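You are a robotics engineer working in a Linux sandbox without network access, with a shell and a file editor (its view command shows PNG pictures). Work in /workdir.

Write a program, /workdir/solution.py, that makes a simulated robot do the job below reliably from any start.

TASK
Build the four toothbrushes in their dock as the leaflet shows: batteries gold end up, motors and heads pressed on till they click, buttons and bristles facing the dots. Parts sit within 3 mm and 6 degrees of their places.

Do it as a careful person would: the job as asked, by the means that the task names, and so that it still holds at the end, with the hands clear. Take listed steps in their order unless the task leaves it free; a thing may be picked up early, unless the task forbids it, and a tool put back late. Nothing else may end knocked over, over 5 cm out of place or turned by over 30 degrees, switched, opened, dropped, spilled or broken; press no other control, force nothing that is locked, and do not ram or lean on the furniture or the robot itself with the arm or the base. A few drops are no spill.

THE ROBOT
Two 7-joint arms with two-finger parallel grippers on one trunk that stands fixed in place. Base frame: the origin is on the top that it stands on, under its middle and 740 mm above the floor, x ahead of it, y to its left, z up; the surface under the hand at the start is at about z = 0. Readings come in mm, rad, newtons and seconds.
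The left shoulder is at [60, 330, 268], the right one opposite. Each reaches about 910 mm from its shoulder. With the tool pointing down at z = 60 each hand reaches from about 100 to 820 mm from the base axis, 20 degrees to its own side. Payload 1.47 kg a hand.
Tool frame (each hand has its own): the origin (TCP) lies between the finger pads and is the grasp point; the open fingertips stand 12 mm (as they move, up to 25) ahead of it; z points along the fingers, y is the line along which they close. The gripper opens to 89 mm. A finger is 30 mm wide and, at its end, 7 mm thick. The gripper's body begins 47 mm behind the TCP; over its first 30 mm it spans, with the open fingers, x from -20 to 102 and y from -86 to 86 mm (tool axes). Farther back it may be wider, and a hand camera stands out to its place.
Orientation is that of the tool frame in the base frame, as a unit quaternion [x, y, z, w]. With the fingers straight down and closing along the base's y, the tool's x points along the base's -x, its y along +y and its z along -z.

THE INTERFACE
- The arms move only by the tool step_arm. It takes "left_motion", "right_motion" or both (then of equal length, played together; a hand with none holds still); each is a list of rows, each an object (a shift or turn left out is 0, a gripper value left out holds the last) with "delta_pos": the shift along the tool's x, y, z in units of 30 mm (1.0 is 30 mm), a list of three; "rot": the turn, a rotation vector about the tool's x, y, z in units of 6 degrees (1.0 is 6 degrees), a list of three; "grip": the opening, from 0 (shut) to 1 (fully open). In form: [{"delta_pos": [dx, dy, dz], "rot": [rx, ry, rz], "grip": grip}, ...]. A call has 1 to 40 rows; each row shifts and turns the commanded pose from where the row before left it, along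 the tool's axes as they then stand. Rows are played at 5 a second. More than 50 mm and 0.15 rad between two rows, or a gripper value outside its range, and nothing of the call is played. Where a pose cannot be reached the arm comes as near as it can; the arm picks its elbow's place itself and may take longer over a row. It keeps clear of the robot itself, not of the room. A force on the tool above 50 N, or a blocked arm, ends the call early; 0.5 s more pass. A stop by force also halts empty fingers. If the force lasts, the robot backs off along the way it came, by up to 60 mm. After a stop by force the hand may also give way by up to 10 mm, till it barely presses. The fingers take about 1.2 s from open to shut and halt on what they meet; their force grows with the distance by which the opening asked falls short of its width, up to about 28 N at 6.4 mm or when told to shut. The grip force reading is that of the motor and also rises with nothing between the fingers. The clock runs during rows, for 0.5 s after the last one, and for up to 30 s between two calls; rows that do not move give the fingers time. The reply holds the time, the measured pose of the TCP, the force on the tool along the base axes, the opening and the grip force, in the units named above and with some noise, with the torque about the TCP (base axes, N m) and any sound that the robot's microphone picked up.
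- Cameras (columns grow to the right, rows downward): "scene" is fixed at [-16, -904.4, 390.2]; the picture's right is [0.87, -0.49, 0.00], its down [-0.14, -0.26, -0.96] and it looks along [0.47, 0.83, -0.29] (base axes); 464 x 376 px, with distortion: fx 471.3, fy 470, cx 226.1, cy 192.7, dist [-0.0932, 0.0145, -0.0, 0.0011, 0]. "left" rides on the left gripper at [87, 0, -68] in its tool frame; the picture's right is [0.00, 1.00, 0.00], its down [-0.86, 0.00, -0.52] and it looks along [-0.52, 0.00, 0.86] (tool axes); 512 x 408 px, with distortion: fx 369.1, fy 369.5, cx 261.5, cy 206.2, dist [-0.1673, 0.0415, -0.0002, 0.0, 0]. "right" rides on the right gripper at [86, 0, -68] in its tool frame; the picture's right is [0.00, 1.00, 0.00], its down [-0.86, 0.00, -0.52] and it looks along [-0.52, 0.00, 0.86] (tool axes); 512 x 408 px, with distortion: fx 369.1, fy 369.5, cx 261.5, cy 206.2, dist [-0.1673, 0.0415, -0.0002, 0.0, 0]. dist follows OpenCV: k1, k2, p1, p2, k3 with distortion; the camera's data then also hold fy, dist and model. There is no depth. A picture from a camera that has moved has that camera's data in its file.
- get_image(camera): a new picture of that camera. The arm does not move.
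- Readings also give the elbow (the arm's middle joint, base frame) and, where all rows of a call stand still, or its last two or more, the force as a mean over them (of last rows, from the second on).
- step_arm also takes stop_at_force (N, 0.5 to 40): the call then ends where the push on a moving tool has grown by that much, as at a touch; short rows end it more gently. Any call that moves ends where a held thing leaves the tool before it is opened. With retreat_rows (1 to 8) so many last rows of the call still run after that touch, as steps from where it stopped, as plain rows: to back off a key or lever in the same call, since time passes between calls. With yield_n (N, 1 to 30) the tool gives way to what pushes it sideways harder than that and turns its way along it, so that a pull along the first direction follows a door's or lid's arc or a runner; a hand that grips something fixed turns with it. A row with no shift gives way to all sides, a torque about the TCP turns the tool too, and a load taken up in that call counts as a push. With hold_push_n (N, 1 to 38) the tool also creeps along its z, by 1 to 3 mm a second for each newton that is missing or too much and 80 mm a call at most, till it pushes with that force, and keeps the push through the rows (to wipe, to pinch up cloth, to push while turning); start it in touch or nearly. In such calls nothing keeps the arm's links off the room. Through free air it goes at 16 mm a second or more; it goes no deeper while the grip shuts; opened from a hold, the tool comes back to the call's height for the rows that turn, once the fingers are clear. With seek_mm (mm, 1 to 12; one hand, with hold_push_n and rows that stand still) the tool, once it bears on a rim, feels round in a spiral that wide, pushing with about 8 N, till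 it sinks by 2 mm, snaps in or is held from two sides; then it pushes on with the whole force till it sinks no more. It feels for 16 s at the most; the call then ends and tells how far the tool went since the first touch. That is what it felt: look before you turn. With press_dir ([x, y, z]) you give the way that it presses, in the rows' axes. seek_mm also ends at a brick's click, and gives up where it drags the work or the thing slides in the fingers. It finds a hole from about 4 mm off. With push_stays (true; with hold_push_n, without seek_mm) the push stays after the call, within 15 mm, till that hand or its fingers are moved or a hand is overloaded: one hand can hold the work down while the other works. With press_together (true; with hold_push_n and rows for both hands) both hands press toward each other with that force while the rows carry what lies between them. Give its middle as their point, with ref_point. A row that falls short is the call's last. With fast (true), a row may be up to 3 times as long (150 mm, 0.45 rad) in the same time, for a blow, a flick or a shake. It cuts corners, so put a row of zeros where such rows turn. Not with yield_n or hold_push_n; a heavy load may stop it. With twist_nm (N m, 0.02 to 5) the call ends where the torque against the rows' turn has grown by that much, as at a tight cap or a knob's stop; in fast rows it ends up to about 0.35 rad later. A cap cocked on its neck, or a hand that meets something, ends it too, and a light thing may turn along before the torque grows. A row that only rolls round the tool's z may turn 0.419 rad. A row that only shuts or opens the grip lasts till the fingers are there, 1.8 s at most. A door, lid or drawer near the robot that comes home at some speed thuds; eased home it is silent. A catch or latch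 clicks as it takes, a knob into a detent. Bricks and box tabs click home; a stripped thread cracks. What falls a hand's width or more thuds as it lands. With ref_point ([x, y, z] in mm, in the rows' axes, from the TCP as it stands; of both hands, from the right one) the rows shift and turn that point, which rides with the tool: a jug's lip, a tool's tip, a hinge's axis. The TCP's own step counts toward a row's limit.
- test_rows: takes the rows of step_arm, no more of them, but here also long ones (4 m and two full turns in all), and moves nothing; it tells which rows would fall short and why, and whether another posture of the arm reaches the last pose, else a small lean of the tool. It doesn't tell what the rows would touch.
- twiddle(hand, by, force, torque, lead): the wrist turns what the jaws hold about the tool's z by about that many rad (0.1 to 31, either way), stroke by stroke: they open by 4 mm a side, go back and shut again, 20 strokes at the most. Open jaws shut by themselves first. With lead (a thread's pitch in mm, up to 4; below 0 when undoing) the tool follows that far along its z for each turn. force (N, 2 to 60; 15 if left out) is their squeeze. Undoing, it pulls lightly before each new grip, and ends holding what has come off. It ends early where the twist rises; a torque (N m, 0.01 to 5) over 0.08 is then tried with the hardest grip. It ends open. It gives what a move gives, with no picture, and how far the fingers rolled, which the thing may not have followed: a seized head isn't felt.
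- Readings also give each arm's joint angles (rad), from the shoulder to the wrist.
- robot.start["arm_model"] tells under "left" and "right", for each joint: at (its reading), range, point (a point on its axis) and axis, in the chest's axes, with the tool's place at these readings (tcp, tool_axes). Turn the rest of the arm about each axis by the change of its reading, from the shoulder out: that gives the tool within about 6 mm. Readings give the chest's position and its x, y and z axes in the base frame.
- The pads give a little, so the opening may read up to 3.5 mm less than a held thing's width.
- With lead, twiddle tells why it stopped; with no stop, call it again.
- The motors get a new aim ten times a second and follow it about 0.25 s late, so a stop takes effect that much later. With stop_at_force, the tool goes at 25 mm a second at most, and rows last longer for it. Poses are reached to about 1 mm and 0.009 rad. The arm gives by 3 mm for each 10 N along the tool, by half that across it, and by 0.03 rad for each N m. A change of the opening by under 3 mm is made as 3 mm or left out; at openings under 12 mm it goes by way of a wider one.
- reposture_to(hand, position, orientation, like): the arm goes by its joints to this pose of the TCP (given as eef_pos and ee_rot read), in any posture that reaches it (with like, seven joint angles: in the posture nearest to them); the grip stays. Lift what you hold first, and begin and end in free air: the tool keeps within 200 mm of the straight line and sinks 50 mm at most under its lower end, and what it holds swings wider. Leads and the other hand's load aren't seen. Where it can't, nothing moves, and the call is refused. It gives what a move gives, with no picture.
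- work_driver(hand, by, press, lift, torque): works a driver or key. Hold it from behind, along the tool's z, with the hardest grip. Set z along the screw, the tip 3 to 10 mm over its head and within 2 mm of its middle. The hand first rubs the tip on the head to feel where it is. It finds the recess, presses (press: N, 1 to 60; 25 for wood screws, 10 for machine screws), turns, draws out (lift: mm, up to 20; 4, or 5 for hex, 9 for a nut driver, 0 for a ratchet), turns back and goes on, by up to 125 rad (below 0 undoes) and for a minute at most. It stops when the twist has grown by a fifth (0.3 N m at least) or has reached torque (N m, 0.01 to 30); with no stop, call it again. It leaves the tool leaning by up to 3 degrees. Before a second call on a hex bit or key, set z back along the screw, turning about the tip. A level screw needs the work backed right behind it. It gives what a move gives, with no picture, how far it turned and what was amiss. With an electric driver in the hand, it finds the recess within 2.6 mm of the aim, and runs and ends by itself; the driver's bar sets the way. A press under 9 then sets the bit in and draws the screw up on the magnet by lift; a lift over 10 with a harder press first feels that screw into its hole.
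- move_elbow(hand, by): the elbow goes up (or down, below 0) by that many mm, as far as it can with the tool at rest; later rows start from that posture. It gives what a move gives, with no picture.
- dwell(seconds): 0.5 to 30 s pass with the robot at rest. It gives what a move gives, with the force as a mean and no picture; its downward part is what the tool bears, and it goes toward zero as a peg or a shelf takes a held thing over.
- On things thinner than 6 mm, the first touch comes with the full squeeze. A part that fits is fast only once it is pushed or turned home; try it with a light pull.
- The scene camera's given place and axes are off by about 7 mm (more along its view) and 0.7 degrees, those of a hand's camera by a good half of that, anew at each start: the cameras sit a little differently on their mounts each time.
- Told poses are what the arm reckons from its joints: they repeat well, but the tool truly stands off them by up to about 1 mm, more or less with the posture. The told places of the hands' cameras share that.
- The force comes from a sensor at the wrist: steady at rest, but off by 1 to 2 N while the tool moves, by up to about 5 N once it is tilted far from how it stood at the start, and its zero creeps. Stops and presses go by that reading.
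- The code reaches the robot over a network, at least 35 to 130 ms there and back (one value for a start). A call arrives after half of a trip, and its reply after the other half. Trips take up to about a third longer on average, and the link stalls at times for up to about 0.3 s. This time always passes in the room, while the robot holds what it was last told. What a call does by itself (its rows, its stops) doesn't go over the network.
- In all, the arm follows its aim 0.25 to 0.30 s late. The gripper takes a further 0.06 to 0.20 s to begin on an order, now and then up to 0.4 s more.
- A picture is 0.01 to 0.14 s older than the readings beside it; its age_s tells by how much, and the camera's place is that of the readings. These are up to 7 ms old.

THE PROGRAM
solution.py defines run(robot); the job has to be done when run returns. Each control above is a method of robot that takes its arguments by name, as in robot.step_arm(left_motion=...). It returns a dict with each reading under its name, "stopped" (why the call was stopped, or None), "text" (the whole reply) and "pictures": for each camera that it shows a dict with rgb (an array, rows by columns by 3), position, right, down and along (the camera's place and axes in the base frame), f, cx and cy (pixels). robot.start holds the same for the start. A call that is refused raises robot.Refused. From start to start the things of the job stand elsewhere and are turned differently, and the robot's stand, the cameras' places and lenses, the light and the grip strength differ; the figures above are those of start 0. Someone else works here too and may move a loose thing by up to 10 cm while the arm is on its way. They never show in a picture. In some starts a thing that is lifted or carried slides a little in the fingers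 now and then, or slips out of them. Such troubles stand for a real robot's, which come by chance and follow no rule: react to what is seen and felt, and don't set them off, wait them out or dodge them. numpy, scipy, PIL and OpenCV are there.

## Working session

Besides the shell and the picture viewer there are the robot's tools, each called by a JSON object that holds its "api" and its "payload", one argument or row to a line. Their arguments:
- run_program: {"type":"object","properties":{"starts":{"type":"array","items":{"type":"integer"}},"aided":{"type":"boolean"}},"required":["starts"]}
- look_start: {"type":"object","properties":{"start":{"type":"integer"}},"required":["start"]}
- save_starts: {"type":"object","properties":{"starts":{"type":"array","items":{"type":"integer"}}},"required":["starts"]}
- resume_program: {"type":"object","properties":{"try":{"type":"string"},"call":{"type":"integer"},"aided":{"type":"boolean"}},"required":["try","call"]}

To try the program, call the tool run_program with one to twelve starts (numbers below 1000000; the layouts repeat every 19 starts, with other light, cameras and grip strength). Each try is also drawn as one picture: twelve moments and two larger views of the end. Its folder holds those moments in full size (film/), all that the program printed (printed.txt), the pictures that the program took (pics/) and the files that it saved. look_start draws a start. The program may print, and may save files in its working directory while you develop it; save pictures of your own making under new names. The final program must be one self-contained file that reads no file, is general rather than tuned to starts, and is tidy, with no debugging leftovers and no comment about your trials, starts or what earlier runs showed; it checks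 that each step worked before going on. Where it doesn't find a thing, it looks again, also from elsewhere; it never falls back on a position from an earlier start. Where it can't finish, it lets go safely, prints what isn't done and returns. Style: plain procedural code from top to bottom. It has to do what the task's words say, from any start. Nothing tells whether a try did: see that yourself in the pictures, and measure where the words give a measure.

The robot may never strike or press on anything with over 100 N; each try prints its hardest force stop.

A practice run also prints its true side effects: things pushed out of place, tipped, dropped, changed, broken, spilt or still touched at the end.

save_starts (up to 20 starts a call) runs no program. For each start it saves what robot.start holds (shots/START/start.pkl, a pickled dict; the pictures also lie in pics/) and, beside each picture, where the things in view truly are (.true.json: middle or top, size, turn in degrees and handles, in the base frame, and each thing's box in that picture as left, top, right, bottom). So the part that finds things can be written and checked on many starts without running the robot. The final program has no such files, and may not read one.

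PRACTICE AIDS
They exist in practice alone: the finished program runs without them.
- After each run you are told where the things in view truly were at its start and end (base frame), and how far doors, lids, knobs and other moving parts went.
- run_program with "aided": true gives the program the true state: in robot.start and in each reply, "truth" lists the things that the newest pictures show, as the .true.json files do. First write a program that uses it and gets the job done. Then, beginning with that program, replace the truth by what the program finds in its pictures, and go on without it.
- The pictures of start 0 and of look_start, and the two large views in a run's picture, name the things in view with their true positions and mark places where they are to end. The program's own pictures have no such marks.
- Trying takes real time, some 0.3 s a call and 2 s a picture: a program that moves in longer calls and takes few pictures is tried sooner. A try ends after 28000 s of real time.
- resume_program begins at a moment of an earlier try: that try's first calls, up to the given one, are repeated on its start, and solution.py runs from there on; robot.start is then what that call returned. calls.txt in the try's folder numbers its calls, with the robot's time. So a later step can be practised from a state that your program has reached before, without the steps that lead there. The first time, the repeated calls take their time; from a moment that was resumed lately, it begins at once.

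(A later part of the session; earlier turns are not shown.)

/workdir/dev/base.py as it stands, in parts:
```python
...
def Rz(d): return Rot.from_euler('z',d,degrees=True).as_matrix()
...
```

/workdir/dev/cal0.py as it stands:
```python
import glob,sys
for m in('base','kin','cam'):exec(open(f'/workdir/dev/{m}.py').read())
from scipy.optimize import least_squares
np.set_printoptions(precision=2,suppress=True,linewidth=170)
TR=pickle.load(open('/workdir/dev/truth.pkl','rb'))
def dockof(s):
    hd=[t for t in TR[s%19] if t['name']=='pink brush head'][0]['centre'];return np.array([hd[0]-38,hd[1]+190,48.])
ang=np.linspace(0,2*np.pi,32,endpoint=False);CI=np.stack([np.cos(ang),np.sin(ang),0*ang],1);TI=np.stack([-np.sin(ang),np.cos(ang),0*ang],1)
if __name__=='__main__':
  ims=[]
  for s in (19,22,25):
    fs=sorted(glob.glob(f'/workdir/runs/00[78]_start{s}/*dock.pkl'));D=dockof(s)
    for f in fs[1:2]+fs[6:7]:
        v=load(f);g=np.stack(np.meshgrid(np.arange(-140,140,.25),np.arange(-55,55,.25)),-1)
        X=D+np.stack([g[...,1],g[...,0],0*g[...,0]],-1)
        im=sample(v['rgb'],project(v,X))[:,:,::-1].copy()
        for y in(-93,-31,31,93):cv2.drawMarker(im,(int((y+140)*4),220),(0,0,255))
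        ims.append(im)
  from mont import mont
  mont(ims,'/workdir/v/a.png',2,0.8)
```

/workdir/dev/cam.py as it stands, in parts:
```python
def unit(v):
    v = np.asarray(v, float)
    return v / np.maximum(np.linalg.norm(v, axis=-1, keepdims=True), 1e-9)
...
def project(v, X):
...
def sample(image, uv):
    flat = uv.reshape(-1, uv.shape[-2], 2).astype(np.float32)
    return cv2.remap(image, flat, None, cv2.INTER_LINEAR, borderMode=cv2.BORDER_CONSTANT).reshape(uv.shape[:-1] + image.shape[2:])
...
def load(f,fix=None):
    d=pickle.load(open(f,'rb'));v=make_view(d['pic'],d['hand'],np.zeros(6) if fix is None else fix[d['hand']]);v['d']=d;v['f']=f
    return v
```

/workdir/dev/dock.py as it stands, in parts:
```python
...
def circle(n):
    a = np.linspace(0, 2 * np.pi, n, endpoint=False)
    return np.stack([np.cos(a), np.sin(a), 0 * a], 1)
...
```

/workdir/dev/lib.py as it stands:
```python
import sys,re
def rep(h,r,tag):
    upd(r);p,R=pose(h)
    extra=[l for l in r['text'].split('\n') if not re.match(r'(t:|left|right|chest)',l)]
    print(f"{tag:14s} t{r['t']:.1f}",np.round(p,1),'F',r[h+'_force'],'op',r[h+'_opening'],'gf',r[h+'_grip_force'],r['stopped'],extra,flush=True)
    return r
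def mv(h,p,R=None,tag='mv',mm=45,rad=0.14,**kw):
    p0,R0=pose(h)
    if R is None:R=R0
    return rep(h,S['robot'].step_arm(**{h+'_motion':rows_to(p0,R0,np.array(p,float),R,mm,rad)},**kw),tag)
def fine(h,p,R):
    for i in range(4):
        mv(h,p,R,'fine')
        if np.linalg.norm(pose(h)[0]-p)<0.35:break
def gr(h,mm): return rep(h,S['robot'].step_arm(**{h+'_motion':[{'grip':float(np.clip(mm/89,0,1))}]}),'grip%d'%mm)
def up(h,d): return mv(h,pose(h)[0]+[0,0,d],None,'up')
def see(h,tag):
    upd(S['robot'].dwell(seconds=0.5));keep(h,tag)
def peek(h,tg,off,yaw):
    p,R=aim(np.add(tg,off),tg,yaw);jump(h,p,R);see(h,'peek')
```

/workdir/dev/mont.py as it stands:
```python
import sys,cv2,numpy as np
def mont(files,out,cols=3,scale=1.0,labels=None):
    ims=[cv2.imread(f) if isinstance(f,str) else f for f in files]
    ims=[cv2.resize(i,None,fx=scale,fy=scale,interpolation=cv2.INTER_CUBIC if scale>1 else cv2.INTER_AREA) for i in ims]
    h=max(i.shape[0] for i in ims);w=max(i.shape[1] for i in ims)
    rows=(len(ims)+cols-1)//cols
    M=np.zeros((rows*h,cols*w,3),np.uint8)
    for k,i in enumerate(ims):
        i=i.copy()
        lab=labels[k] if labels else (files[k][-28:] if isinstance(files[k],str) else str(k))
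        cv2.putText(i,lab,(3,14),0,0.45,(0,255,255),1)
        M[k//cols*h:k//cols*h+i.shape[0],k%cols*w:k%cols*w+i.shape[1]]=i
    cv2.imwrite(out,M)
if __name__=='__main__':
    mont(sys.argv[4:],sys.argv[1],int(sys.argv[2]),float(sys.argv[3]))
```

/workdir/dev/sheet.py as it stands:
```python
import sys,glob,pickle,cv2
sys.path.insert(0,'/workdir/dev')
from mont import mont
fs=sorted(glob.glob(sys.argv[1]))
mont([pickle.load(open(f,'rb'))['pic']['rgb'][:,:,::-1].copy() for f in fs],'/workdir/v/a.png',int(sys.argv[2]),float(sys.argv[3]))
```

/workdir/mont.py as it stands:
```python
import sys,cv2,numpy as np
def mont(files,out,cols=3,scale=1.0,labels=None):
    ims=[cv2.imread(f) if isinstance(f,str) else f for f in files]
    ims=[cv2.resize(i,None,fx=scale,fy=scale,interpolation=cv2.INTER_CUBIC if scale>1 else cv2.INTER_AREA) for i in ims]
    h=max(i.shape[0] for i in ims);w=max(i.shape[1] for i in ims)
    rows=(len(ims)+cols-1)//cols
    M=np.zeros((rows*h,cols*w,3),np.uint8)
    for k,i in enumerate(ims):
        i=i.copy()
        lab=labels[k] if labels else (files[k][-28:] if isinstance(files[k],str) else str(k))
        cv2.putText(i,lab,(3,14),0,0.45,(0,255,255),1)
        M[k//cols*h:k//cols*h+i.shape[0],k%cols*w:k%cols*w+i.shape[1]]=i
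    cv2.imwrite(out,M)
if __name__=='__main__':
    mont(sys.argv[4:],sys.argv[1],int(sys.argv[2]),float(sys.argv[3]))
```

View /workdir/v/a.png

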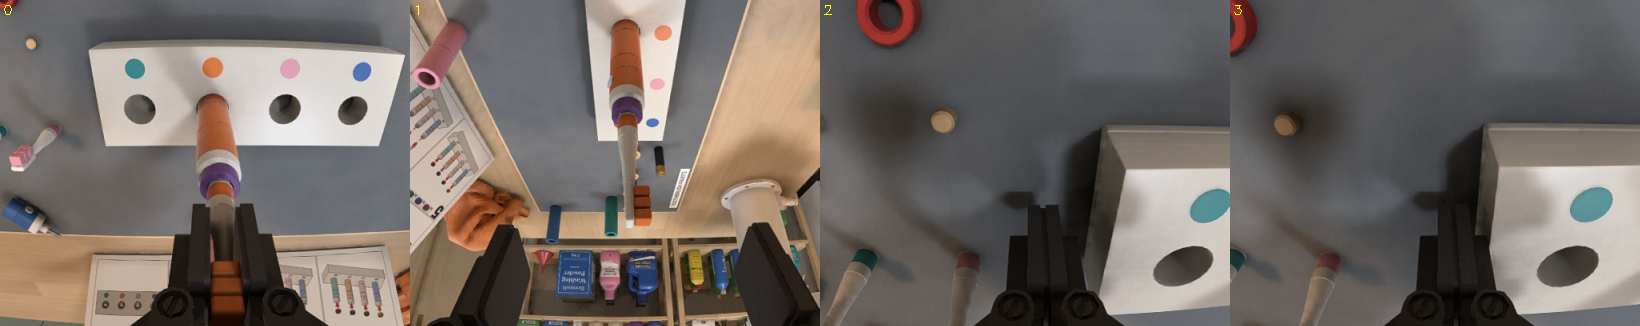

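```bash
cd /workdir
cd dev && python3 - <<'E'
exec(open('cal0.py').read().split("if __name__")[0])
for s in range(19):
    D=dockof(s);b=D[:2]+[40,0]
    print(s,D[:2],len(TR[s]),end=': ')
    for t in TR[s]:
        c=np.array(t['centre']);k=t['name'].split()[-1]
        odd=(k!='motor' and t['tilt'] not in(0,180)) or (k=='motor' and t['tilt']!=90) or (k!='ring' and t['tilt']==180) or (k=='head' and t['yaw']!=-90)
        if odd: print(k,c.astype(int),'y%d t%d'%(t['yaw'],t['tilt']),'edge',(np.abs(c[:2]-b)-[155,420]).max(),end='; ')
    print()
E
```

```text
0 [322. -30.] 18: 
1 [322.  70.] 18: handle [550 102  35] y-64 t45 edge 33.0; 
2 [272. -80.] 16: 
3 [322.  20.] 16: 
4 [ 322. -130.] 16: motor [ 463 -566   16] y-15 t85 edge 16.0; 
5 [272.  20.] 17: handle [508 307  12] y-107 t90 edge 41.0; ring [ 148 -106   10] y-92 t43 edge 9.0; 
6 [322.  20.] 17: battery [178 221   7] y-91 t90 edge 29.0; 
7 [322. -30.] 18: 
8 [322. -30.] 16: battery [179 185   7] y90 t90 edge 28.0; ring [ 200 -151   10] y-90 t50 edge 7.0; handle [559 244  12] y-98 t90 edge 42.0; 
9 [322. -30.] 23: handle [448 441  12] y4 t90 edge 51.0; 
10 [272. -80.] 19: handle [501  86  35] y40 t43 edge 34.0; 
11 [272. -30.] 17: 
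12 [322.  70.] 20: 
13 [ 322. -130.] 18: 
14 [322. -30.] 17: ring [ 200 -194   10] y-179 t50 edge 7.0; ring [ 194 -123   10] y-106 t90 edge 13.0; 
15 [322. -30.] 20: battery [175 175   7] y-91 t90 edge 32.0; 
16 [322.  20.] 17: ring [ 197 -308   10] y-76 t90 edge 10.0; 
17 [322. -30.] 17: battery [175 -97   7] y90 t90 edge 32.0; 
18 [272.  20.] 20: battery [128 207   7] y-89 t90 edge 29.0; handle [388 492  12] y176 t90 edge 52.0; battery [126 257   7] y88 t90 edge 31.0; motor [ 495 -213   13] y15 t89 edge 28.0; 
```

```bash
cd /workdir/dev && cat > c1.py <<'E'
exec(open('cal0.py').read().split("if __name__")[0])
FIX=pickle.load(open('fix.pkl','rb'))
def views(s,pat='*_[ds]*.pkl'):
    return [load(f,FIX[s]) for f in sorted(glob.glob(f'/workdir/runs/00[78]_start{s}/{pat}'))]
def inview(uv): return (uv[...,0]>3)&(uv[...,0]<508)&(uv[...,1]>3)&(uv[...,1]<275)
if __name__=='__main__':
  for s in range(19,38):
    D=dockof(s);V=views(s)
    for h in('right','left'):
        W=[];M=[];T=[]
        for v in V:
            if v['hand']!=h:continue
            g=np.stack(np.meshgrid(np.linspace(-1,1,20),np.linspace(-1,1,30),[0]),-1).reshape(-1,3)
            for L,X in((W,D+g*[36,118,0]),(M,D+[40,0,-36]+g*[140,400,0]),(T,D+[-160,0,-48]+g*[30,250,0])):
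                uv=project(v,X);k=inview(uv)
                if k.sum()>100:L.append(np.median(sample(v['rgb'],uv[k]),0))
        W,M,T=map(np.array,(W,M,T));w,m,t=[np.median(a,0) for a in(W,M,T)]
        print(s,h[0],'white',w.astype(int),'mat',m.astype(int),'mat/white',m/w,'table',t.astype(int),'matG range',M[:,1].min(),M[:,1].max())
E
python3 c1.py
```

```text
19 r white [206 195 177] mat [104 103 102] mat/white [0.51 0.53 0.57] table [184 154 122] matG range 87.0 116.0
19 l white [219 213 205] mat [101 103 103] mat/white [0.46 0.48 0.5 ] table [189 158 121] matG range 89.0 120.0
20 r white [254 233 208] mat [127 118 111] mat/white [0.5  0.51 0.53] table [237 185 138] matG range 110.0 131.5
20 l white [223 202 181] mat [118 116 112] mat/white [0.53 0.57 0.62] table [200 159 115] matG range 109.0 132.0
21 r white [220 214 206] mat [108 108 111] mat/white [0.49 0.51 0.54] table [175 152 129] matG range 92.0 129.0
21 l white [226 193 167] mat [106  97  91] mat/white [0.47 0.5  0.54] table [186 141 100] matG range 91.0 102.0
22 r white [205 197 177] mat [104 104  97] mat/white [0.51 0.53 0.55] table [187 156 115] matG range 91.0 127.0
22 l white [236 215 181] mat [119 114 105] mat/white [0.51 0.53 0.58] table [202 153 104] matG range 105.0 132.0
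23 r white [218 200 175] mat [115 106  96] mat/white [0.53 0.53 0.55] table [179 147 114] matG range 86.0 118.0
23 l white [211 194 168] mat [101  96  88] mat/white [0.48 0.49 0.52] table [187 147 104] matG range 88.0 103.0
24 r white [253 249 230] mat [128 130 126] mat/white [0.51 0.52 0.55] table [218 185 148] matG range 122.0 142.0
24 l white [216 203 178] mat [114 110 102] mat/white [0.53 0.54 0.57] table [189 150 105] matG range 98.0 116.0
25 r white [255 255 255] mat [161 155 149] mat/white [0.63 0.61 0.58] table [255 233 181] matG range 147.5 182.0
25 l white [230 200 170] mat [121 108 100] mat/white [0.53 0.54 0.59] table [200 145  99] matG range 103.0 119.0
26 r white [179 159 138] mat [88 83 77] mat/white [0.49 0.53 0.56] table [156 120  86] matG range 76.0 93.0
26 l white [214 197 171] mat [100  96  91] mat/white [0.47 0.49 0.53] table [177 141 100] matG range 85.0 110.0
27 r white [200 176 153] mat [103  94  84] mat/white [0.51 0.53 0.55] table [173 134  98] matG range 72.0 97.0
27 l white [233 213 182] mat [114 110 104] mat/white [0.49 0.52 0.57] table [213 167 119] matG range 95.0 123.5
28 r white [208 202 193] mat [110 110 107] mat/white [0.53 0.54 0.56] table [190 165 132] matG range 85.0 117.0
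28 l white [238 225 203] mat [116 114 110] mat/white [0.49 0.51 0.54] table [208 166 120] matG range 102.0 124.0
29 r white [253 229 199] mat [133 121 109] mat/white [0.52 0.53 0.55] table [205 163 123] matG range 106.0 138.5
29 l white [224 211 187] mat [111 108 102] mat/white [0.49 0.51 0.55] table [194 158 114] matG range 105.0 121.0
30 r white [246 228 202] mat [131 123 114] mat/white [0.53 0.54 0.56] table [220 181 133] matG range 111.0 139.5
30 l white [217 205 184] mat [109 105  97] mat/white [0.51 0.51 0.53] table [188 150 107] matG range 97.0 117.0
31 r white [212 194 166] mat [99 92 83] mat/white [0.47 0.47 0.5 ] table [184 145 105] matG range 81.0 99.0
31 l white [192 166 145] mat [94 91 86] mat/white [0.49 0.55 0.59] table [170 131  93] matG range 83.0 104.0
32 r white [232 213 193] mat [122 114 107] mat/white [0.53 0.54 0.55] table [202 161 126] matG range 98.0 125.0
32 l white [225 214 194] mat [111 110 108] mat/white [0.49 0.51 0.56] table [202 164 122] matG range 98.0 122.0
33 r white [221 208 181] mat [109 107 102] mat/white [0.49 0.52 0.56] table [190 156 119] matG range 80.0 119.5
33 l white [253 217 184] mat [121 111 100] mat/white [0.48 0.51 0.54] table [217 162 108] matG range 104.0 123.0
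34 r white [244 232 215] mat [133 128 123] mat/white [0.55 0.55 0.57] table [229 189 144] matG range 118.0 148.0
34 l white [230 229 217] mat [124 122 119] mat/white [0.54 0.54 0.55] table [207 166 120] matG range 115.0 146.0
35 r white [200 189 183] mat [102  98  96] mat/white [0.51 0.52 0.53] table [177 143 115] matG range 81.0 109.0
35 l white [248 219 194] mat [123 117 113] mat/white [0.5  0.53 0.58] table [220 170 123] matG range 105.0 136.0
36 r white [227 207 192] mat [125 116 110] mat/white [0.55 0.56 0.57] table [191 153 119] matG range 86.0 132.0
36 l white [239 201 169] mat [116 103  93] mat/white [0.49 0.51 0.55] table [206 148 100] matG range 93.0 111.0
37 r white [221 202 169] mat [104  94  87] mat/white [0.47 0.47 0.51] table [181 139  94] matG range 85.0 117.0
37 l white [233 215 183] mat [115 111 103] mat/white [0.5  0.52 0.56] table [196 153 108] matG range 100.0 121.0
```

```bash
cd /workdir/dev && cat > c2.py <<'E'
exec(open('c1.py').read().split("if __name__")[0])
from collections import defaultdict
data=defaultdict(list)
for s in range(19,38):
    D=dockof(s);V=views(s)
    for h in('right','left'):
        M=[];Vh=[v for v in V if v['hand']==h]
        g=np.stack(np.meshgrid(np.linspace(-1,1,20),np.linspace(-1,1,30),[0]),-1).reshape(-1,3)
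        for v in Vh:
            uv=project(v,D+[40,0,-36]+g*[140,400,0]);k=inview(uv)
            if k.sum()>100:M.append(np.median(sample(v['rgb'],uv[k]),0))
        white=np.median(M,0)/[.51,.525,.55]
        for v in Vh:
            im=cv2.GaussianBlur(v['rgb'].astype(np.float32),(0,0),0.6)/white.astype(np.float32)
            def add(name,X):
                uv=project(v,np.array(X).reshape(-1,3));k=inview(uv)
                if k.all(): data[name]+=[np.r_[c,s] for c in sample(im,uv)]
            add('table',D+[-140,0,-48]+g[::23]*[15,150,0]);add('mat',D+[120,0,-36]+g[::23]*[55,400,0]);add('dock',D+g[::53]*[3,118,0]+[32,0,0]);add('dock',D+[-42,0,-18]+g[::53]*[0,100,0])
            add('table',D+[40,470,-48]+g[::23]*[150,30,0]);add('table',D+[40,-470,-48]+g[::23]*[150,30,0])
            for y in(190,252,314,376):add('wood',D+[-5,y,-24]+CI[::6]*10.5)
            for t in TR[s%19]:
                c=np.array(t['centre']);k=t['name'].split()[-1];col=t['name'].split()[0];d=unit(v['C']-c)
                if k=='ring' and t['tilt'] in(0,180):add(col,c+[0,0,4]+CI[::4]*8.3)
                if k=='handle' and t['tilt']==0:
                    add(col,c+[0,0,39]+CI[::8]*10.3)
                    if d[2]<0.93:add(col,[c+[0,0,z]+Rz(a)@unit(d*[1,1,0])*12.5 for z in(-20,20) for a in(-50,0,50)])
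                if k=='battery' and t['tilt']==0:
                    add('gold',c+[0,0,23.5]+CI[::8]*5)
                    if d[2]<0.9:
                        add('black',[c+[0,0,z]+Rz(a)@unit(d*[1,1,0])*7 for z in(-5,2) for a in(-30,0,30)]);add('gold',[c+[0,0,17]+Rz(a)@unit(d*[1,1,0])*7 for a in(-30,0,30)])
                if k=='motor' and t['tilt']==90 and d[2]>0.8:
                    a=Rz(t['yaw'])@[1,0,0];u=np.cross(a,[0,0,1])
                    add(col,[c+a*z+d*10+u*w for z in(-28,-8) for w in(-7,0,7)]);add('collar',[c+a*4.5+d*10+u*w for w in(-7,0,7)])
data={k:np.array(v) for k,v in data.items()};pickle.dump(data,open('cols.pkl','wb'))
E
python3 c2.py && cat > c3.py <<'E'
import pickle,cv2,numpy as np
data=pickle.load(open('cols.pkl','rb'))
C=dict(table=(120,160,200),mat=(128,128,128),dock=(255,255,255),wood=(60,100,140),blue=(255,80,0),pink=(200,130,255),orange=(0,130,255),teal=(200,200,0),red=(0,0,255),green=(0,200,0),yellow=(0,255,255),purple=(200,0,130),gold=(150,255,200),black=(70,70,70),collar=(220,220,255))
im=np.zeros((900,1500,3),np.uint8)
for k,c in C.items():
    d=data[k][:,:3].astype(np.float32);hsv=cv2.cvtColor(d[None],cv2.COLOR_RGB2HSV)[0]
    hs=np.c_[(hsv[:,0]+60)%360,hsv[:,1:]]
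    print(k,len(d),'hue',np.round(np.percentile(hs[:,0]-60,[10,25,50,75,90])),'sat',np.round(np.percentile(hs[:,1],[10,25,50,75,90]),2),'val',np.round(np.percentile(hs[:,2],[10,25,50,75,90]),2))
    for h,s,v in hs[np.random.permutation(len(hs))[:2500]]:
        cv2.circle(im,(int(h*1500/360),int(450-s*450)),1,c,-1)
        if h<140:cv2.circle(im,(int(h*700/140),int(899-min(v,1.4)*320)),1,c,-1)
        cv2.circle(im,(750+int(s*700),int(899-min(v,1.4)*320)),1,c,-1) if (70<h<115 or k in('black','mat','collar')) else 0
cv2.imwrite('../v/a.png',im)
E
python3 c3.py
```

```text
Traceback (most recent call last):
  File "/workdir/dev/c2.py", line 1, in <module>
    exec(open('c1.py').read().split("if __name__")[0])
    ~~~~^^^^^^^^^^^^^^^^^^^^^^^^^^^^^^^^^^^^^^^^^^^^^^
  File "<string>", line 1
    exec(open('cal0.py').read().split("
                                      ^
SyntaxError: unterminated string literal (detected at line 1)
python3.13: can't open file '/workdir/dev/c3.py': [Errno 2] No such file or directory
```

View /workdir/v/a.png

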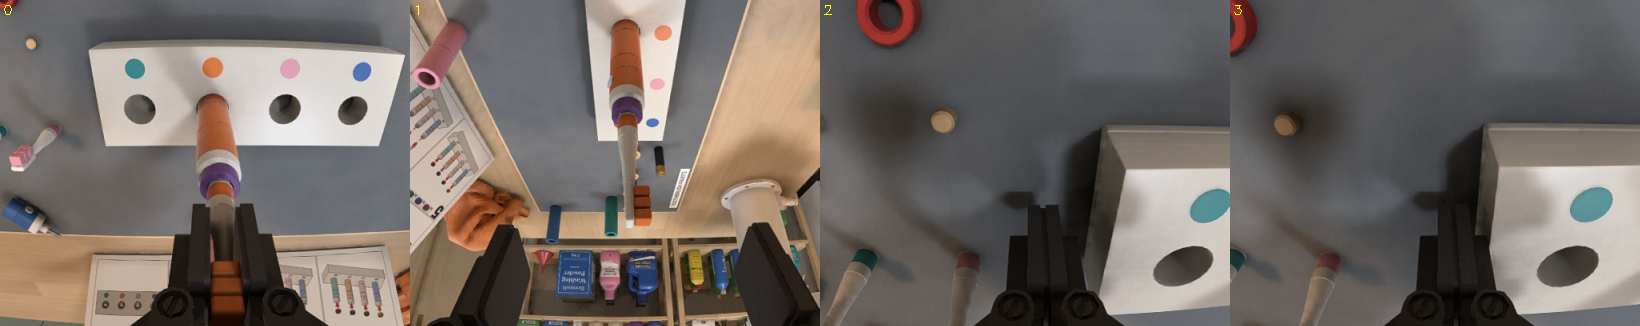

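```bash
cd /workdir/dev && python3 - <<'E'
s=open('cal0.py').read();open('h0.py','w').write(s[:s.index("if __name__")]+'''FIX=pickle.load(open('/workdir/dev/fix.pkl','rb'))
def views(s,pat='*_[ds]*.pkl'):
    return [load(f,FIX[s]) for f in sorted(glob.glob(f'/workdir/runs/00[78]_start{s}/{pat}'))]
def inview(uv): return (uv[...,0]>3)&(uv[...,0]<508)&(uv[...,1]>3)&(uv[...,1]<275)
''')
s=open('c2.py').read().split('\n');s[0]="exec(open('h0.py').read())";open('c2.py','w').write('\n'.join(s))
E
python3 c2.py; cat > c3.py <<'E'
import pickle,cv2,numpy as np
data=pickle.load(open('cols.pkl','rb'))
C=dict(table=(120,160,200),mat=(128,128,128),dock=(255,255,255),wood=(60,100,140),blue=(255,80,0),pink=(200,130,255),orange=(0,130,255),teal=(200,200,0),red=(0,0,255),green=(0,200,0),yellow=(0,255,255),purple=(200,0,130),gold=(150,255,200),black=(70,70,70),collar=(220,220,255))
im=np.zeros((900,1500,3),np.uint8)
for k,c in C.items():
    d=data[k][:,:3].astype(np.float32);hsv=cv2.cvtColor(d[None],cv2.COLOR_RGB2HSV)[0]
    hs=np.c_[(hsv[:,0]+60)%360,hsv[:,1:]]
    print(k,len(d),'hue',np.round(np.percentile(hs[:,0]-60,[10,25,50,75,90])),'sat',np.round(np.percentile(hs[:,1],[10,25,50,75,90]),2),'val',np.round(np.percentile(hs[:,2],[10,25,50,75,90]),2))
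    for h,s,v in hs[np.random.permutation(len(hs))[:2500]]:
        cv2.circle(im,(int(h*1500/360),int(450-s*450)),1,c,-1)
        if h<140:cv2.circle(im,(int(h*700/140),int(899-min(v,1.4)*320)),1,c,-1)
        cv2.circle(im,(750+int(s*700),int(899-min(v,1.4)*320)),1,c,-1) if (70<h<115 or k in('black','mat','collar')) else 0
cv2.imwrite('../v/a.png',im)
E
python3 c3.py
```

```text
table 1026 hue [29. 30. 31. 33. 36.] sat [0.19 0.23 0.28 0.33 0.35] val [0.73 0.8  0.89 0.95 1.  ]Traceback (most recent call last):
  File "/workdir/dev/c3.py", line 6, in <module>
    d=data[k][:,:3].astype(np.float32);hsv=cv2.cvtColor(d[None],cv2.COLOR_RGB2HSV)[0]
      ~~~~^^^
KeyError: 'mat'
```

View /workdir/v/a.png

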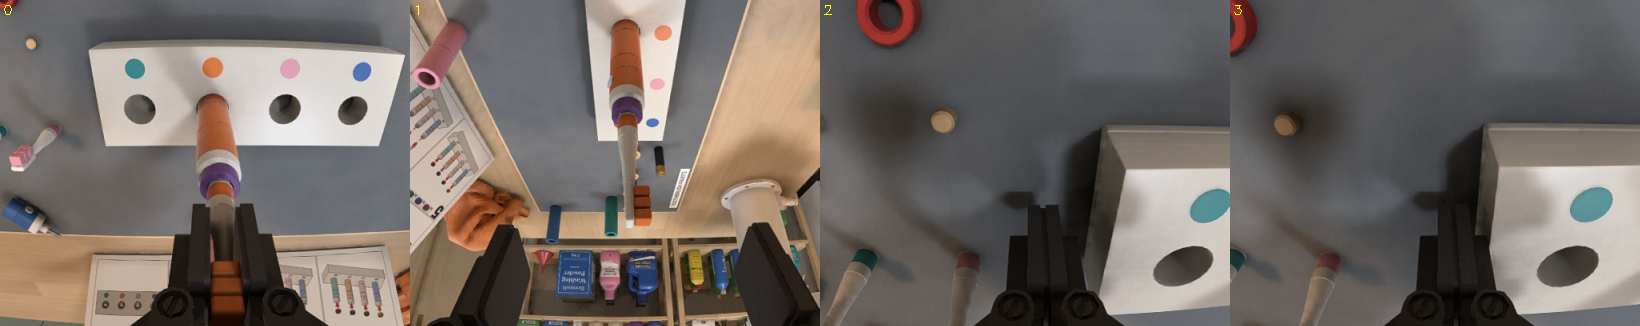

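```bash
cd /workdir/dev && sed -i 's/if k.all(): data\[name\]+=\[np.r_\[c,s\] for c in sample(im,uv)\]/if k.any(): data[name]+=[np.r_[c,s] for c in sample(im,uv[k])]/' c2.py && python3 c2.py && python3 c3.py && echo ok
```

```text
table 5804 hue [29. 30. 32. 33. 37.] sat [0.2  0.23 0.29 0.35 0.38] val [0.76 0.83 0.9  0.96 1.01]
mat 3247 hue [164. 210. 215. 219. 224.] sat [0.03 0.05 0.08 0.12 0.17] val [0.47 0.51 0.56 0.6  0.63]
dock 6369 hue [ 29.  38. 122. 208. 220.] sat [0.01 0.03 0.05 0.08 0.13] val [0.75 0.94 1.02 1.1  1.15]
wood 2335 hue [30. 31. 32. 36. 40.] sat [0.2  0.23 0.26 0.3  0.34] val [0.66 0.77 0.88 0.96 1.01]
blue 850 hue [ 33. 216. 218. 219. 221.] sat [0.13 0.33 0.51 0.59 0.62] val [0.37 0.46 0.69 0.84 0.94]
pink 1269 hue [-30. -22. -13.  -2.  30.] sat [0.12 0.23 0.3  0.34 0.38] val [0.47 0.56 0.72 0.97 1.06]
orange 729 hue [ 18.  20.  22.  24. 121.] sat [0.12 0.43 0.62 0.71 0.76] val [0.51 0.6  0.82 1.   1.07]
teal 505 hue [166. 175. 183. 186. 189.] sat [0.25 0.4  0.48 0.54 0.57] val [0.33 0.39 0.6  0.72 0.8 ]
red 1025 hue [-4.  1.  3.  7. 11.] sat [0.38 0.47 0.55 0.62 0.65] val [0.63 0.72 0.82 0.9  0.96]
green 518 hue [ 85.  97. 107. 120. 130.] sat [0.26 0.3  0.33 0.36 0.39] val [0.45 0.52 0.59 0.66 0.72]
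yellow 474 hue [44. 46. 48. 50. 53.] sat [0.41 0.47 0.53 0.58 0.61] val [0.7  0.79 0.9  1.   1.09]
purple 759 hue [248. 264. 270. 276. 283.] sat [0.22 0.28 0.35 0.41 0.44] val [0.49 0.56 0.63 0.7  0.76]
gold 1603 hue [35. 37. 39. 41. 55.] sat [0.19 0.37 0.46 0.55 0.61] val [0.41 0.51 0.71 0.92 1.08]
black 1283 hue [-11.  16.  29. 184. 241.] sat [0.03 0.06 0.11 0.21 0.36] val [0.1  0.12 0.14 0.17 0.21]
collar 530 hue [-11.  23. 186. 218. 226.] sat [0.02 0.05 0.09 0.24 0.52] val [0.73 0.87 0.99 1.09 1.16]
ok
```

View /workdir/v/a.png

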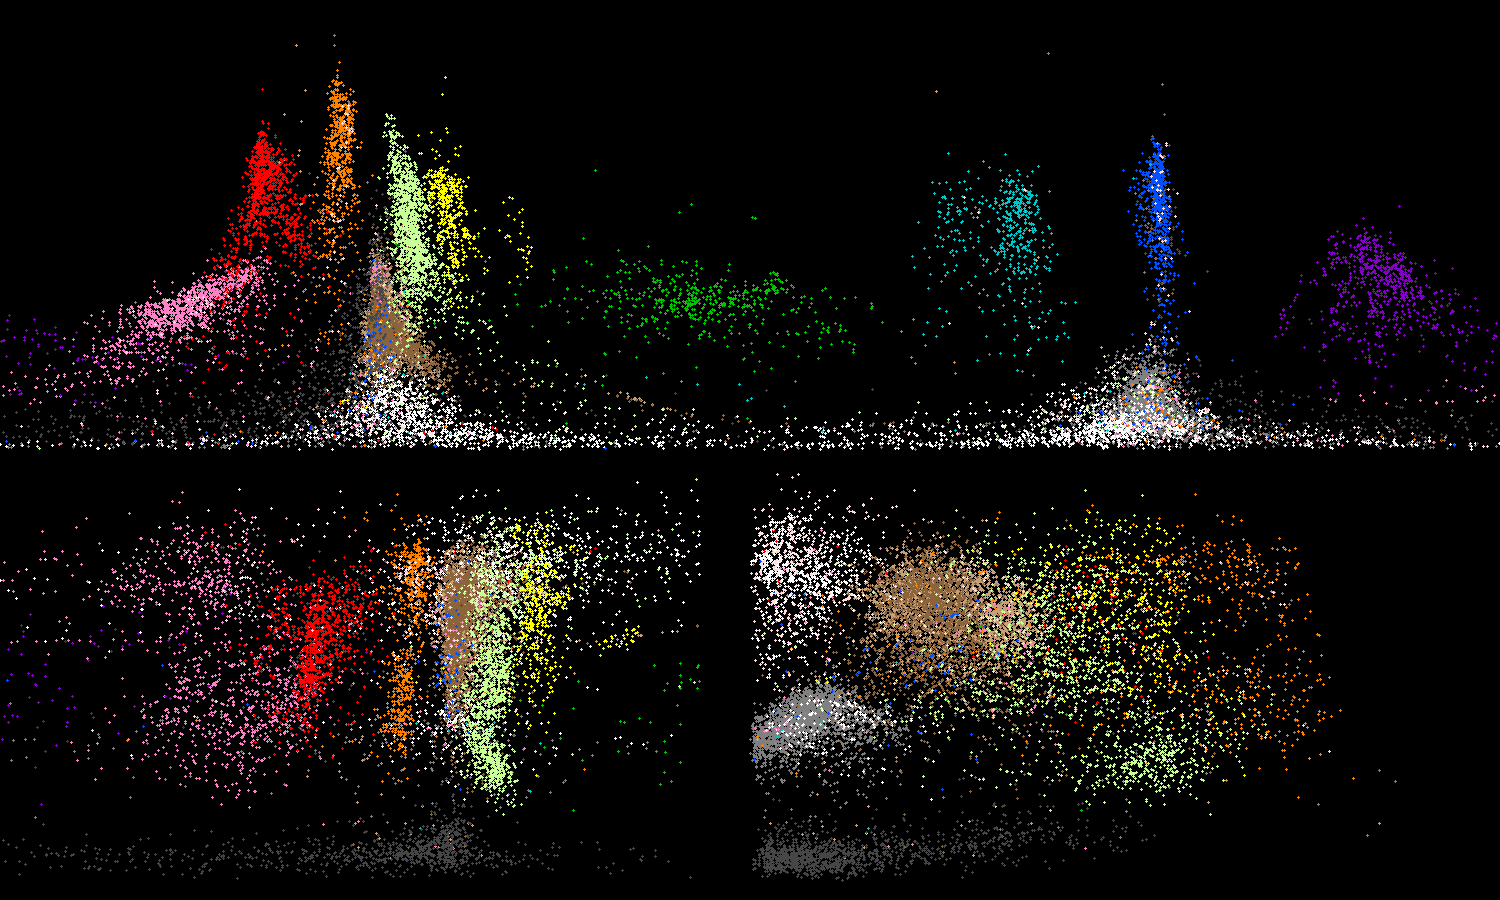

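```bash
cd /workdir && python3 dev/sheet.py 'runs/008_start29/*survey.pkl' 4 0.8 && cp v/a.png v/b.png
```

```text
(no output)
```

View /workdir/v/b.png

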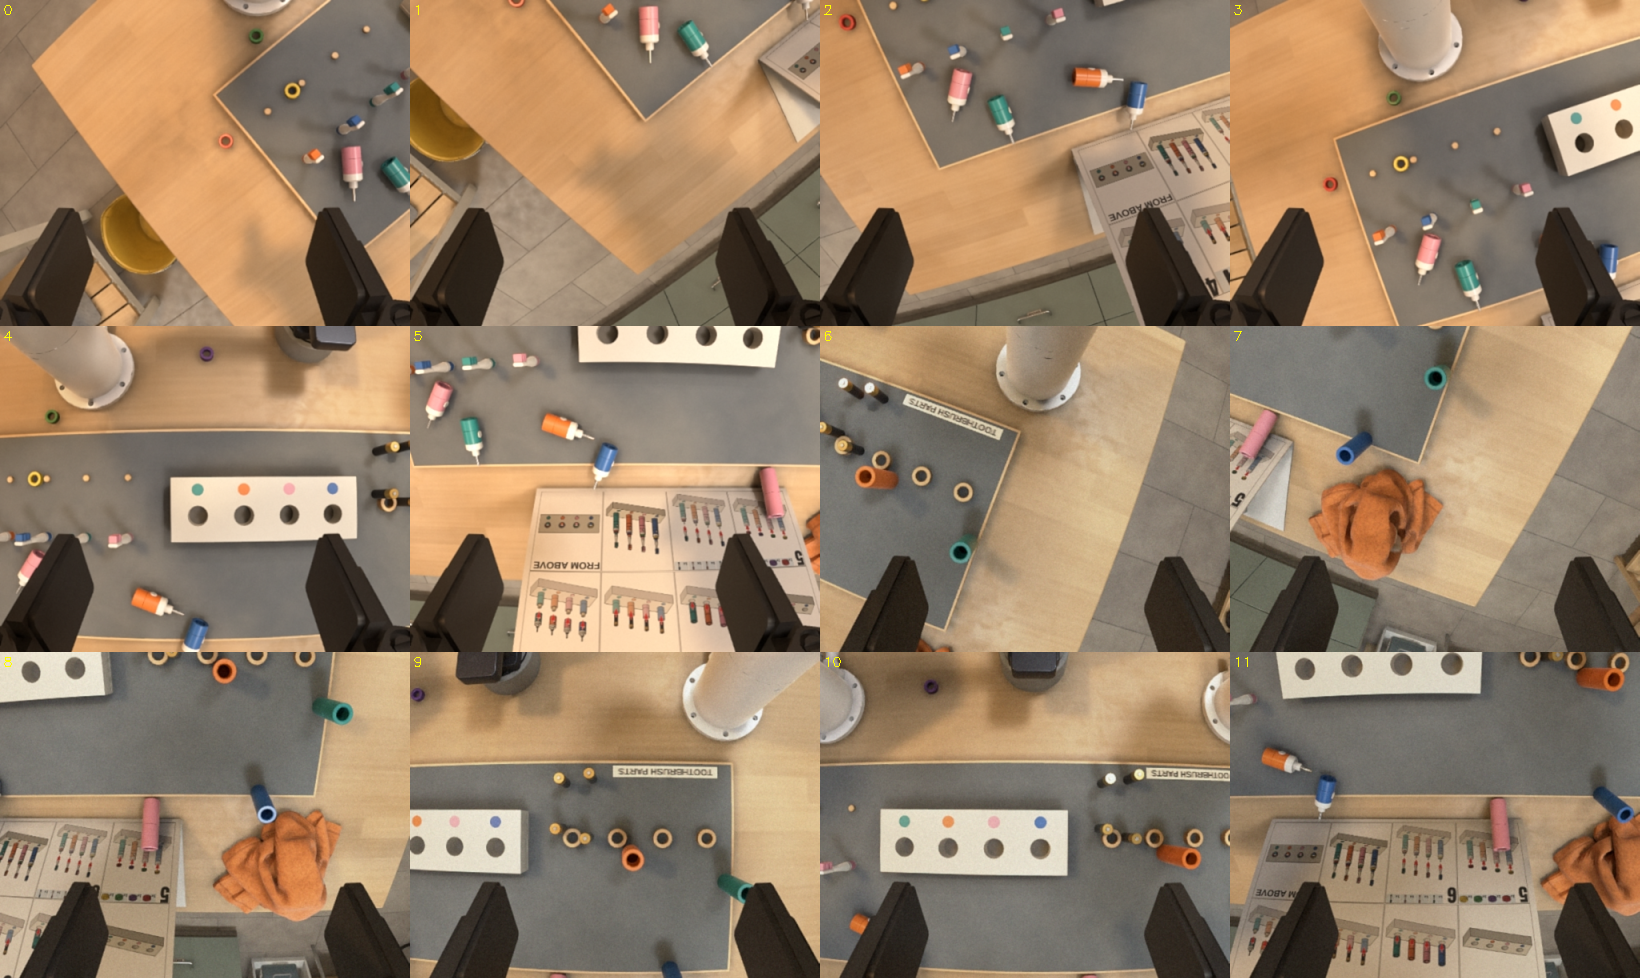

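```bash
cd /workdir/dev && cat > m3.py <<'E'
exec(open('h0.py').read())
from mont import mont
exec(open('m1.py').read().split("def rect")[1].split("if __name__")[0].join(["def rect",""]))
for s in range(19):
    for t in TR[s]:
        if not any(k in t['name'] for k in('handle','motor','head','ring','battery')):print(s,t['name'],np.array(t['centre'])-dockof(s)*[1,1,0],t['size'],t['yaw'],t['tilt'])
ims=[]
for s in (20,24,29,37):
    V=views(s,'*survey.pkl');D=dockof(s)
    g=np.stack(np.meshgrid(np.arange(-720,720,1.8),np.arange(-120,760,1.8)),-1);X=np.stack([g[...,1],g[...,0],0*g[...,0]],-1)
    A=[]
    for v in V:
        uv=project(v,X);im=sample(v['rgb'],uv).astype(np.float32)
        ok=(uv[...,0]>1)&(uv[...,0]<510)&(uv[...,1]>1)&((uv[...,1]<255)|((uv[...,1]<405)&(np.abs(uv[...,0]-262)<105)))
        im[~ok]=np.nan;A.append(im)
    n=(~np.isnan(np.array(A)[...,0])).sum(0)
    im=np.nan_to_num(np.nanmean(A,0)).astype(np.uint8)[:,:,::-1].copy()
    im[(n==1)&(np.indices(n.shape).sum(0)%6==0)]=(255,0,255)
    for x in range(0,760,100):
        for y in range(-700,720,100):cv2.circle(im,(int((y+720)/1.8),int((x+120)/1.8)),2,(0,255,0),-1)
    ims.append(im)
mont(ims,'/workdir/v/a.png',2,1)
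E
python3 m3.py 2>/dev/null
```

```text
9 toothbrush dock [ 0.  0. 30.] [250.0, 84.0, 36.0] -90.0 0
9 toothbrush parts board [40.  0. 12.] [840.0, 310.0, 24.0] -90.0 0
9 toothbrush leaflet [330. -14. 133.] [420.0, 193.0, 265.0] -88.0 0
```

View /workdir/v/a.png

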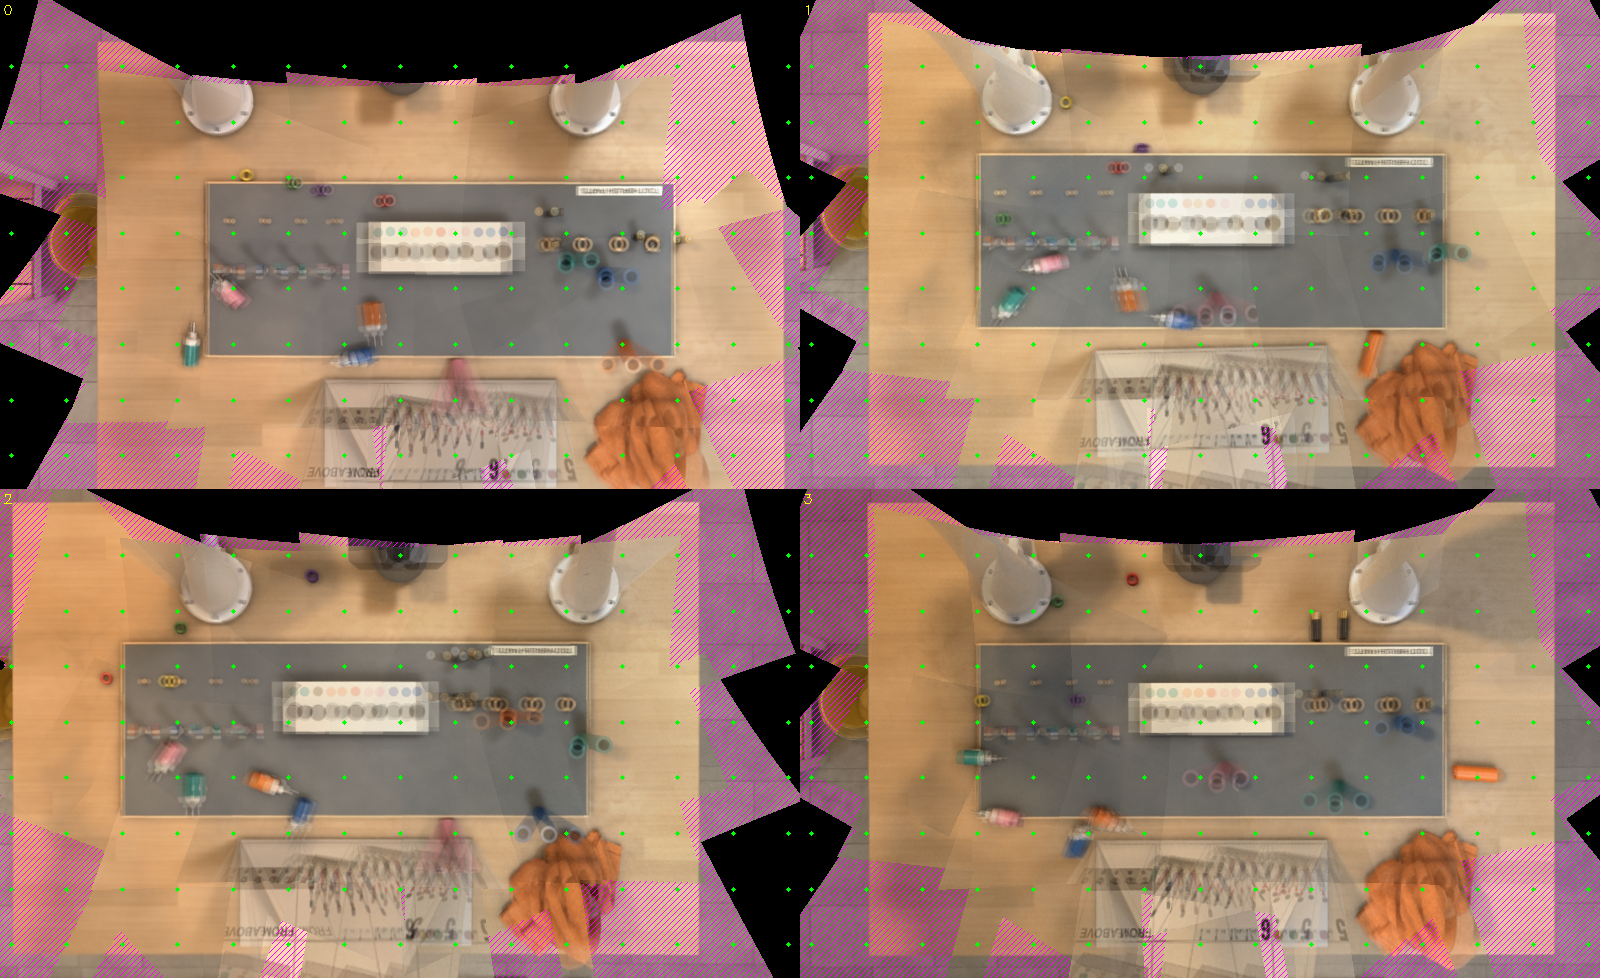

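```bash
cd /workdir && mkdir -p src
python3 - <<'E'
import pickle,numpy as np
np.set_printoptions(precision=2,suppress=True,linewidth=150)
d=pickle.load(open('shots/0/start.pkl','rb'))
for k,v in d['arm_model']['right'].items():print(k,np.array(v).tolist())
for s in range(19):
    d=pickle.load(open(f'shots/{s}/start.pkl','rb'));print(s,d['left_eef_pos'],d['right_eef_pos'],d['left_ee_rot'],d['chest position'])
print(d['pictures']['left'].keys())
E
python3 dev/sheet.py 'runs/009_start0/0[23][13579]_right_own.pkl' 3 0.7
```

```text
at [0.99903, -0.46251, -0.36722, 2.21849, -0.16476, 1.36223, -2.43927]
range [[-3.05433, 3.05433], [-2.02458, 2.05949], [-3.05433, 3.05433], [-0.05236, 3.15905], [-3.05433, 3.05433], [-1.65806, 3.10669], [-3.05433, 3.05433]]
point [[60.0, -330.0, 0.0], [60.0, -330.0, 0.0], [-10.7, -439.9, 262.2], [28.8, -413.3, 284.1], [305.0, -196.4, 287.7], [305.0, -196.4, 287.7], [363.0, -147.4, 190.7]]
axis [[0.0, 0.0, 1.0], [-0.8409, 0.5411, 0.0], [-0.2415, -0.3752, 0.8949], [-0.611, 0.7753, 0.1602], [0.747, 0.6316, -0.2078], [-0.6457, 0.7636, -0.0001], [-0.0004, -0.0005, -1.0]]
slides [False, False, False, False, False, False, False]
tcp [362.9, -147.5, 40.9]
tool_axes [[-1.0, 0.0003, 0.0004], [0.0003, 1.0, -0.0005], [-0.0004, -0.0005, -1.0]]
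0 [435.2, 157.1, 275.1] [362.9, -147.4, 308.9] [0.0, 1.0, 0.0, 0.0] [-0.1, -0.1, 268.1]
1 [513.7, 406.6, 275.2] [456.9, -75.7, 271.2] [-0.001, 1.0, -0.001, 0.0] [-0.2, -0.1, 268.2]
2 [457.1, 75.5, 263.3] [401.4, -282.2, 294.8] [-0.001, 1.0, 0.0, 0.0] [-0.1, 0.0, 268.0]
3 [377.6, 267.5, 321.5] [372.3, -121.9, 338.9] [-0.001, 1.0, 0.0, 0.0] [0.2, 0.1, 268.1]
4 [498.3, 30.3, 261.6] [432.9, -270.5, 335.3] [-0.001, 1.0, 0.001, 0.002] [0.0, 0.2, 268.2]
5 [392.0, 246.3, 305.0] [385.8, -68.6, 281.7] [-0.001, 1.0, 0.0, 0.001] [-0.2, 0.2, 268.0]
6 [348.5, 178.4, 361.5] [365.7, -140.1, 340.3] [-0.005, 1.0, 0.002, -0.002] [-0.1, -0.1, 268.1]
7 [433.3, 162.9, 282.7] [413.0, -209.8, 282.1] [-0.001, 1.0, 0.0, 0.0] [0.1, 0.0, 268.0]
8 [373.1, 117.9, 347.9] [421.2, -192.2, 299.5] [0.0, 1.0, 0.0, 0.0] [-0.1, -0.2, 268.2]
9 [384.3, 74.3, 361.8] [421.2, -191.6, 297.8] [0.0, 1.0, 0.0, 0.0] [-0.1, -0.0, 267.8]
10 [375.2, 112.6, 333.0] [371.2, -275.7, 369.3] [-0.001, 1.0, 0.0, 0.001] [0.1, -0.0, 268.0]
11 [453.2, 94.1, 282.7] [375.5, -270.8, 338.9] [0.0, 1.0, 0.0, 0.0] [-0.0, 0.1, 268.1]
12 [401.9, 229.8, 315.0] [371.7, -122.2, 345.4] [-0.003, 1.0, 0.0, -0.002] [0.1, -0.0, 268.0]
13 [387.4, 60.3, 289.4] [372.2, -274.5, 354.7] [-0.001, 1.0, -0.001, 0.0] [0.0, -0.2, 268.0]
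14 [377.2, 105.3, 320.7] [421.1, -192.4, 269.1] [0.0, 1.0, 0.0, 0.0] [0.2, 0.1, 267.9]
15 [441.1, 139.4, 292.3] [363.0, -146.4, 321.9] [-0.001, 1.0, 0.0, 0.0] [-0.1, -0.2, 268.2]
16 [410.8, 214.1, 291.3] [369.2, -131.3, 311.2] [-0.002, 1.0, -0.001, 0.001] [-0.0, 0.1, 268.2]
17 [434.8, 158.1, 265.8] [404.6, -224.3, 265.9] [0.0, 1.0, 0.0, 0.0] [0.1, 0.0, 268.3]
18 [356.2, 162.7, 341.1] [365.5, -140.7, 319.6] [0.0, 1.0, 0.0, 0.001] [-0.2, -0.1, 268.0]
dict_keys(['position', 'right', 'down', 'along', 'f', 'cx', 'cy', 'fy', 'dist', 'model', 'age_s', 'rgb'])
```

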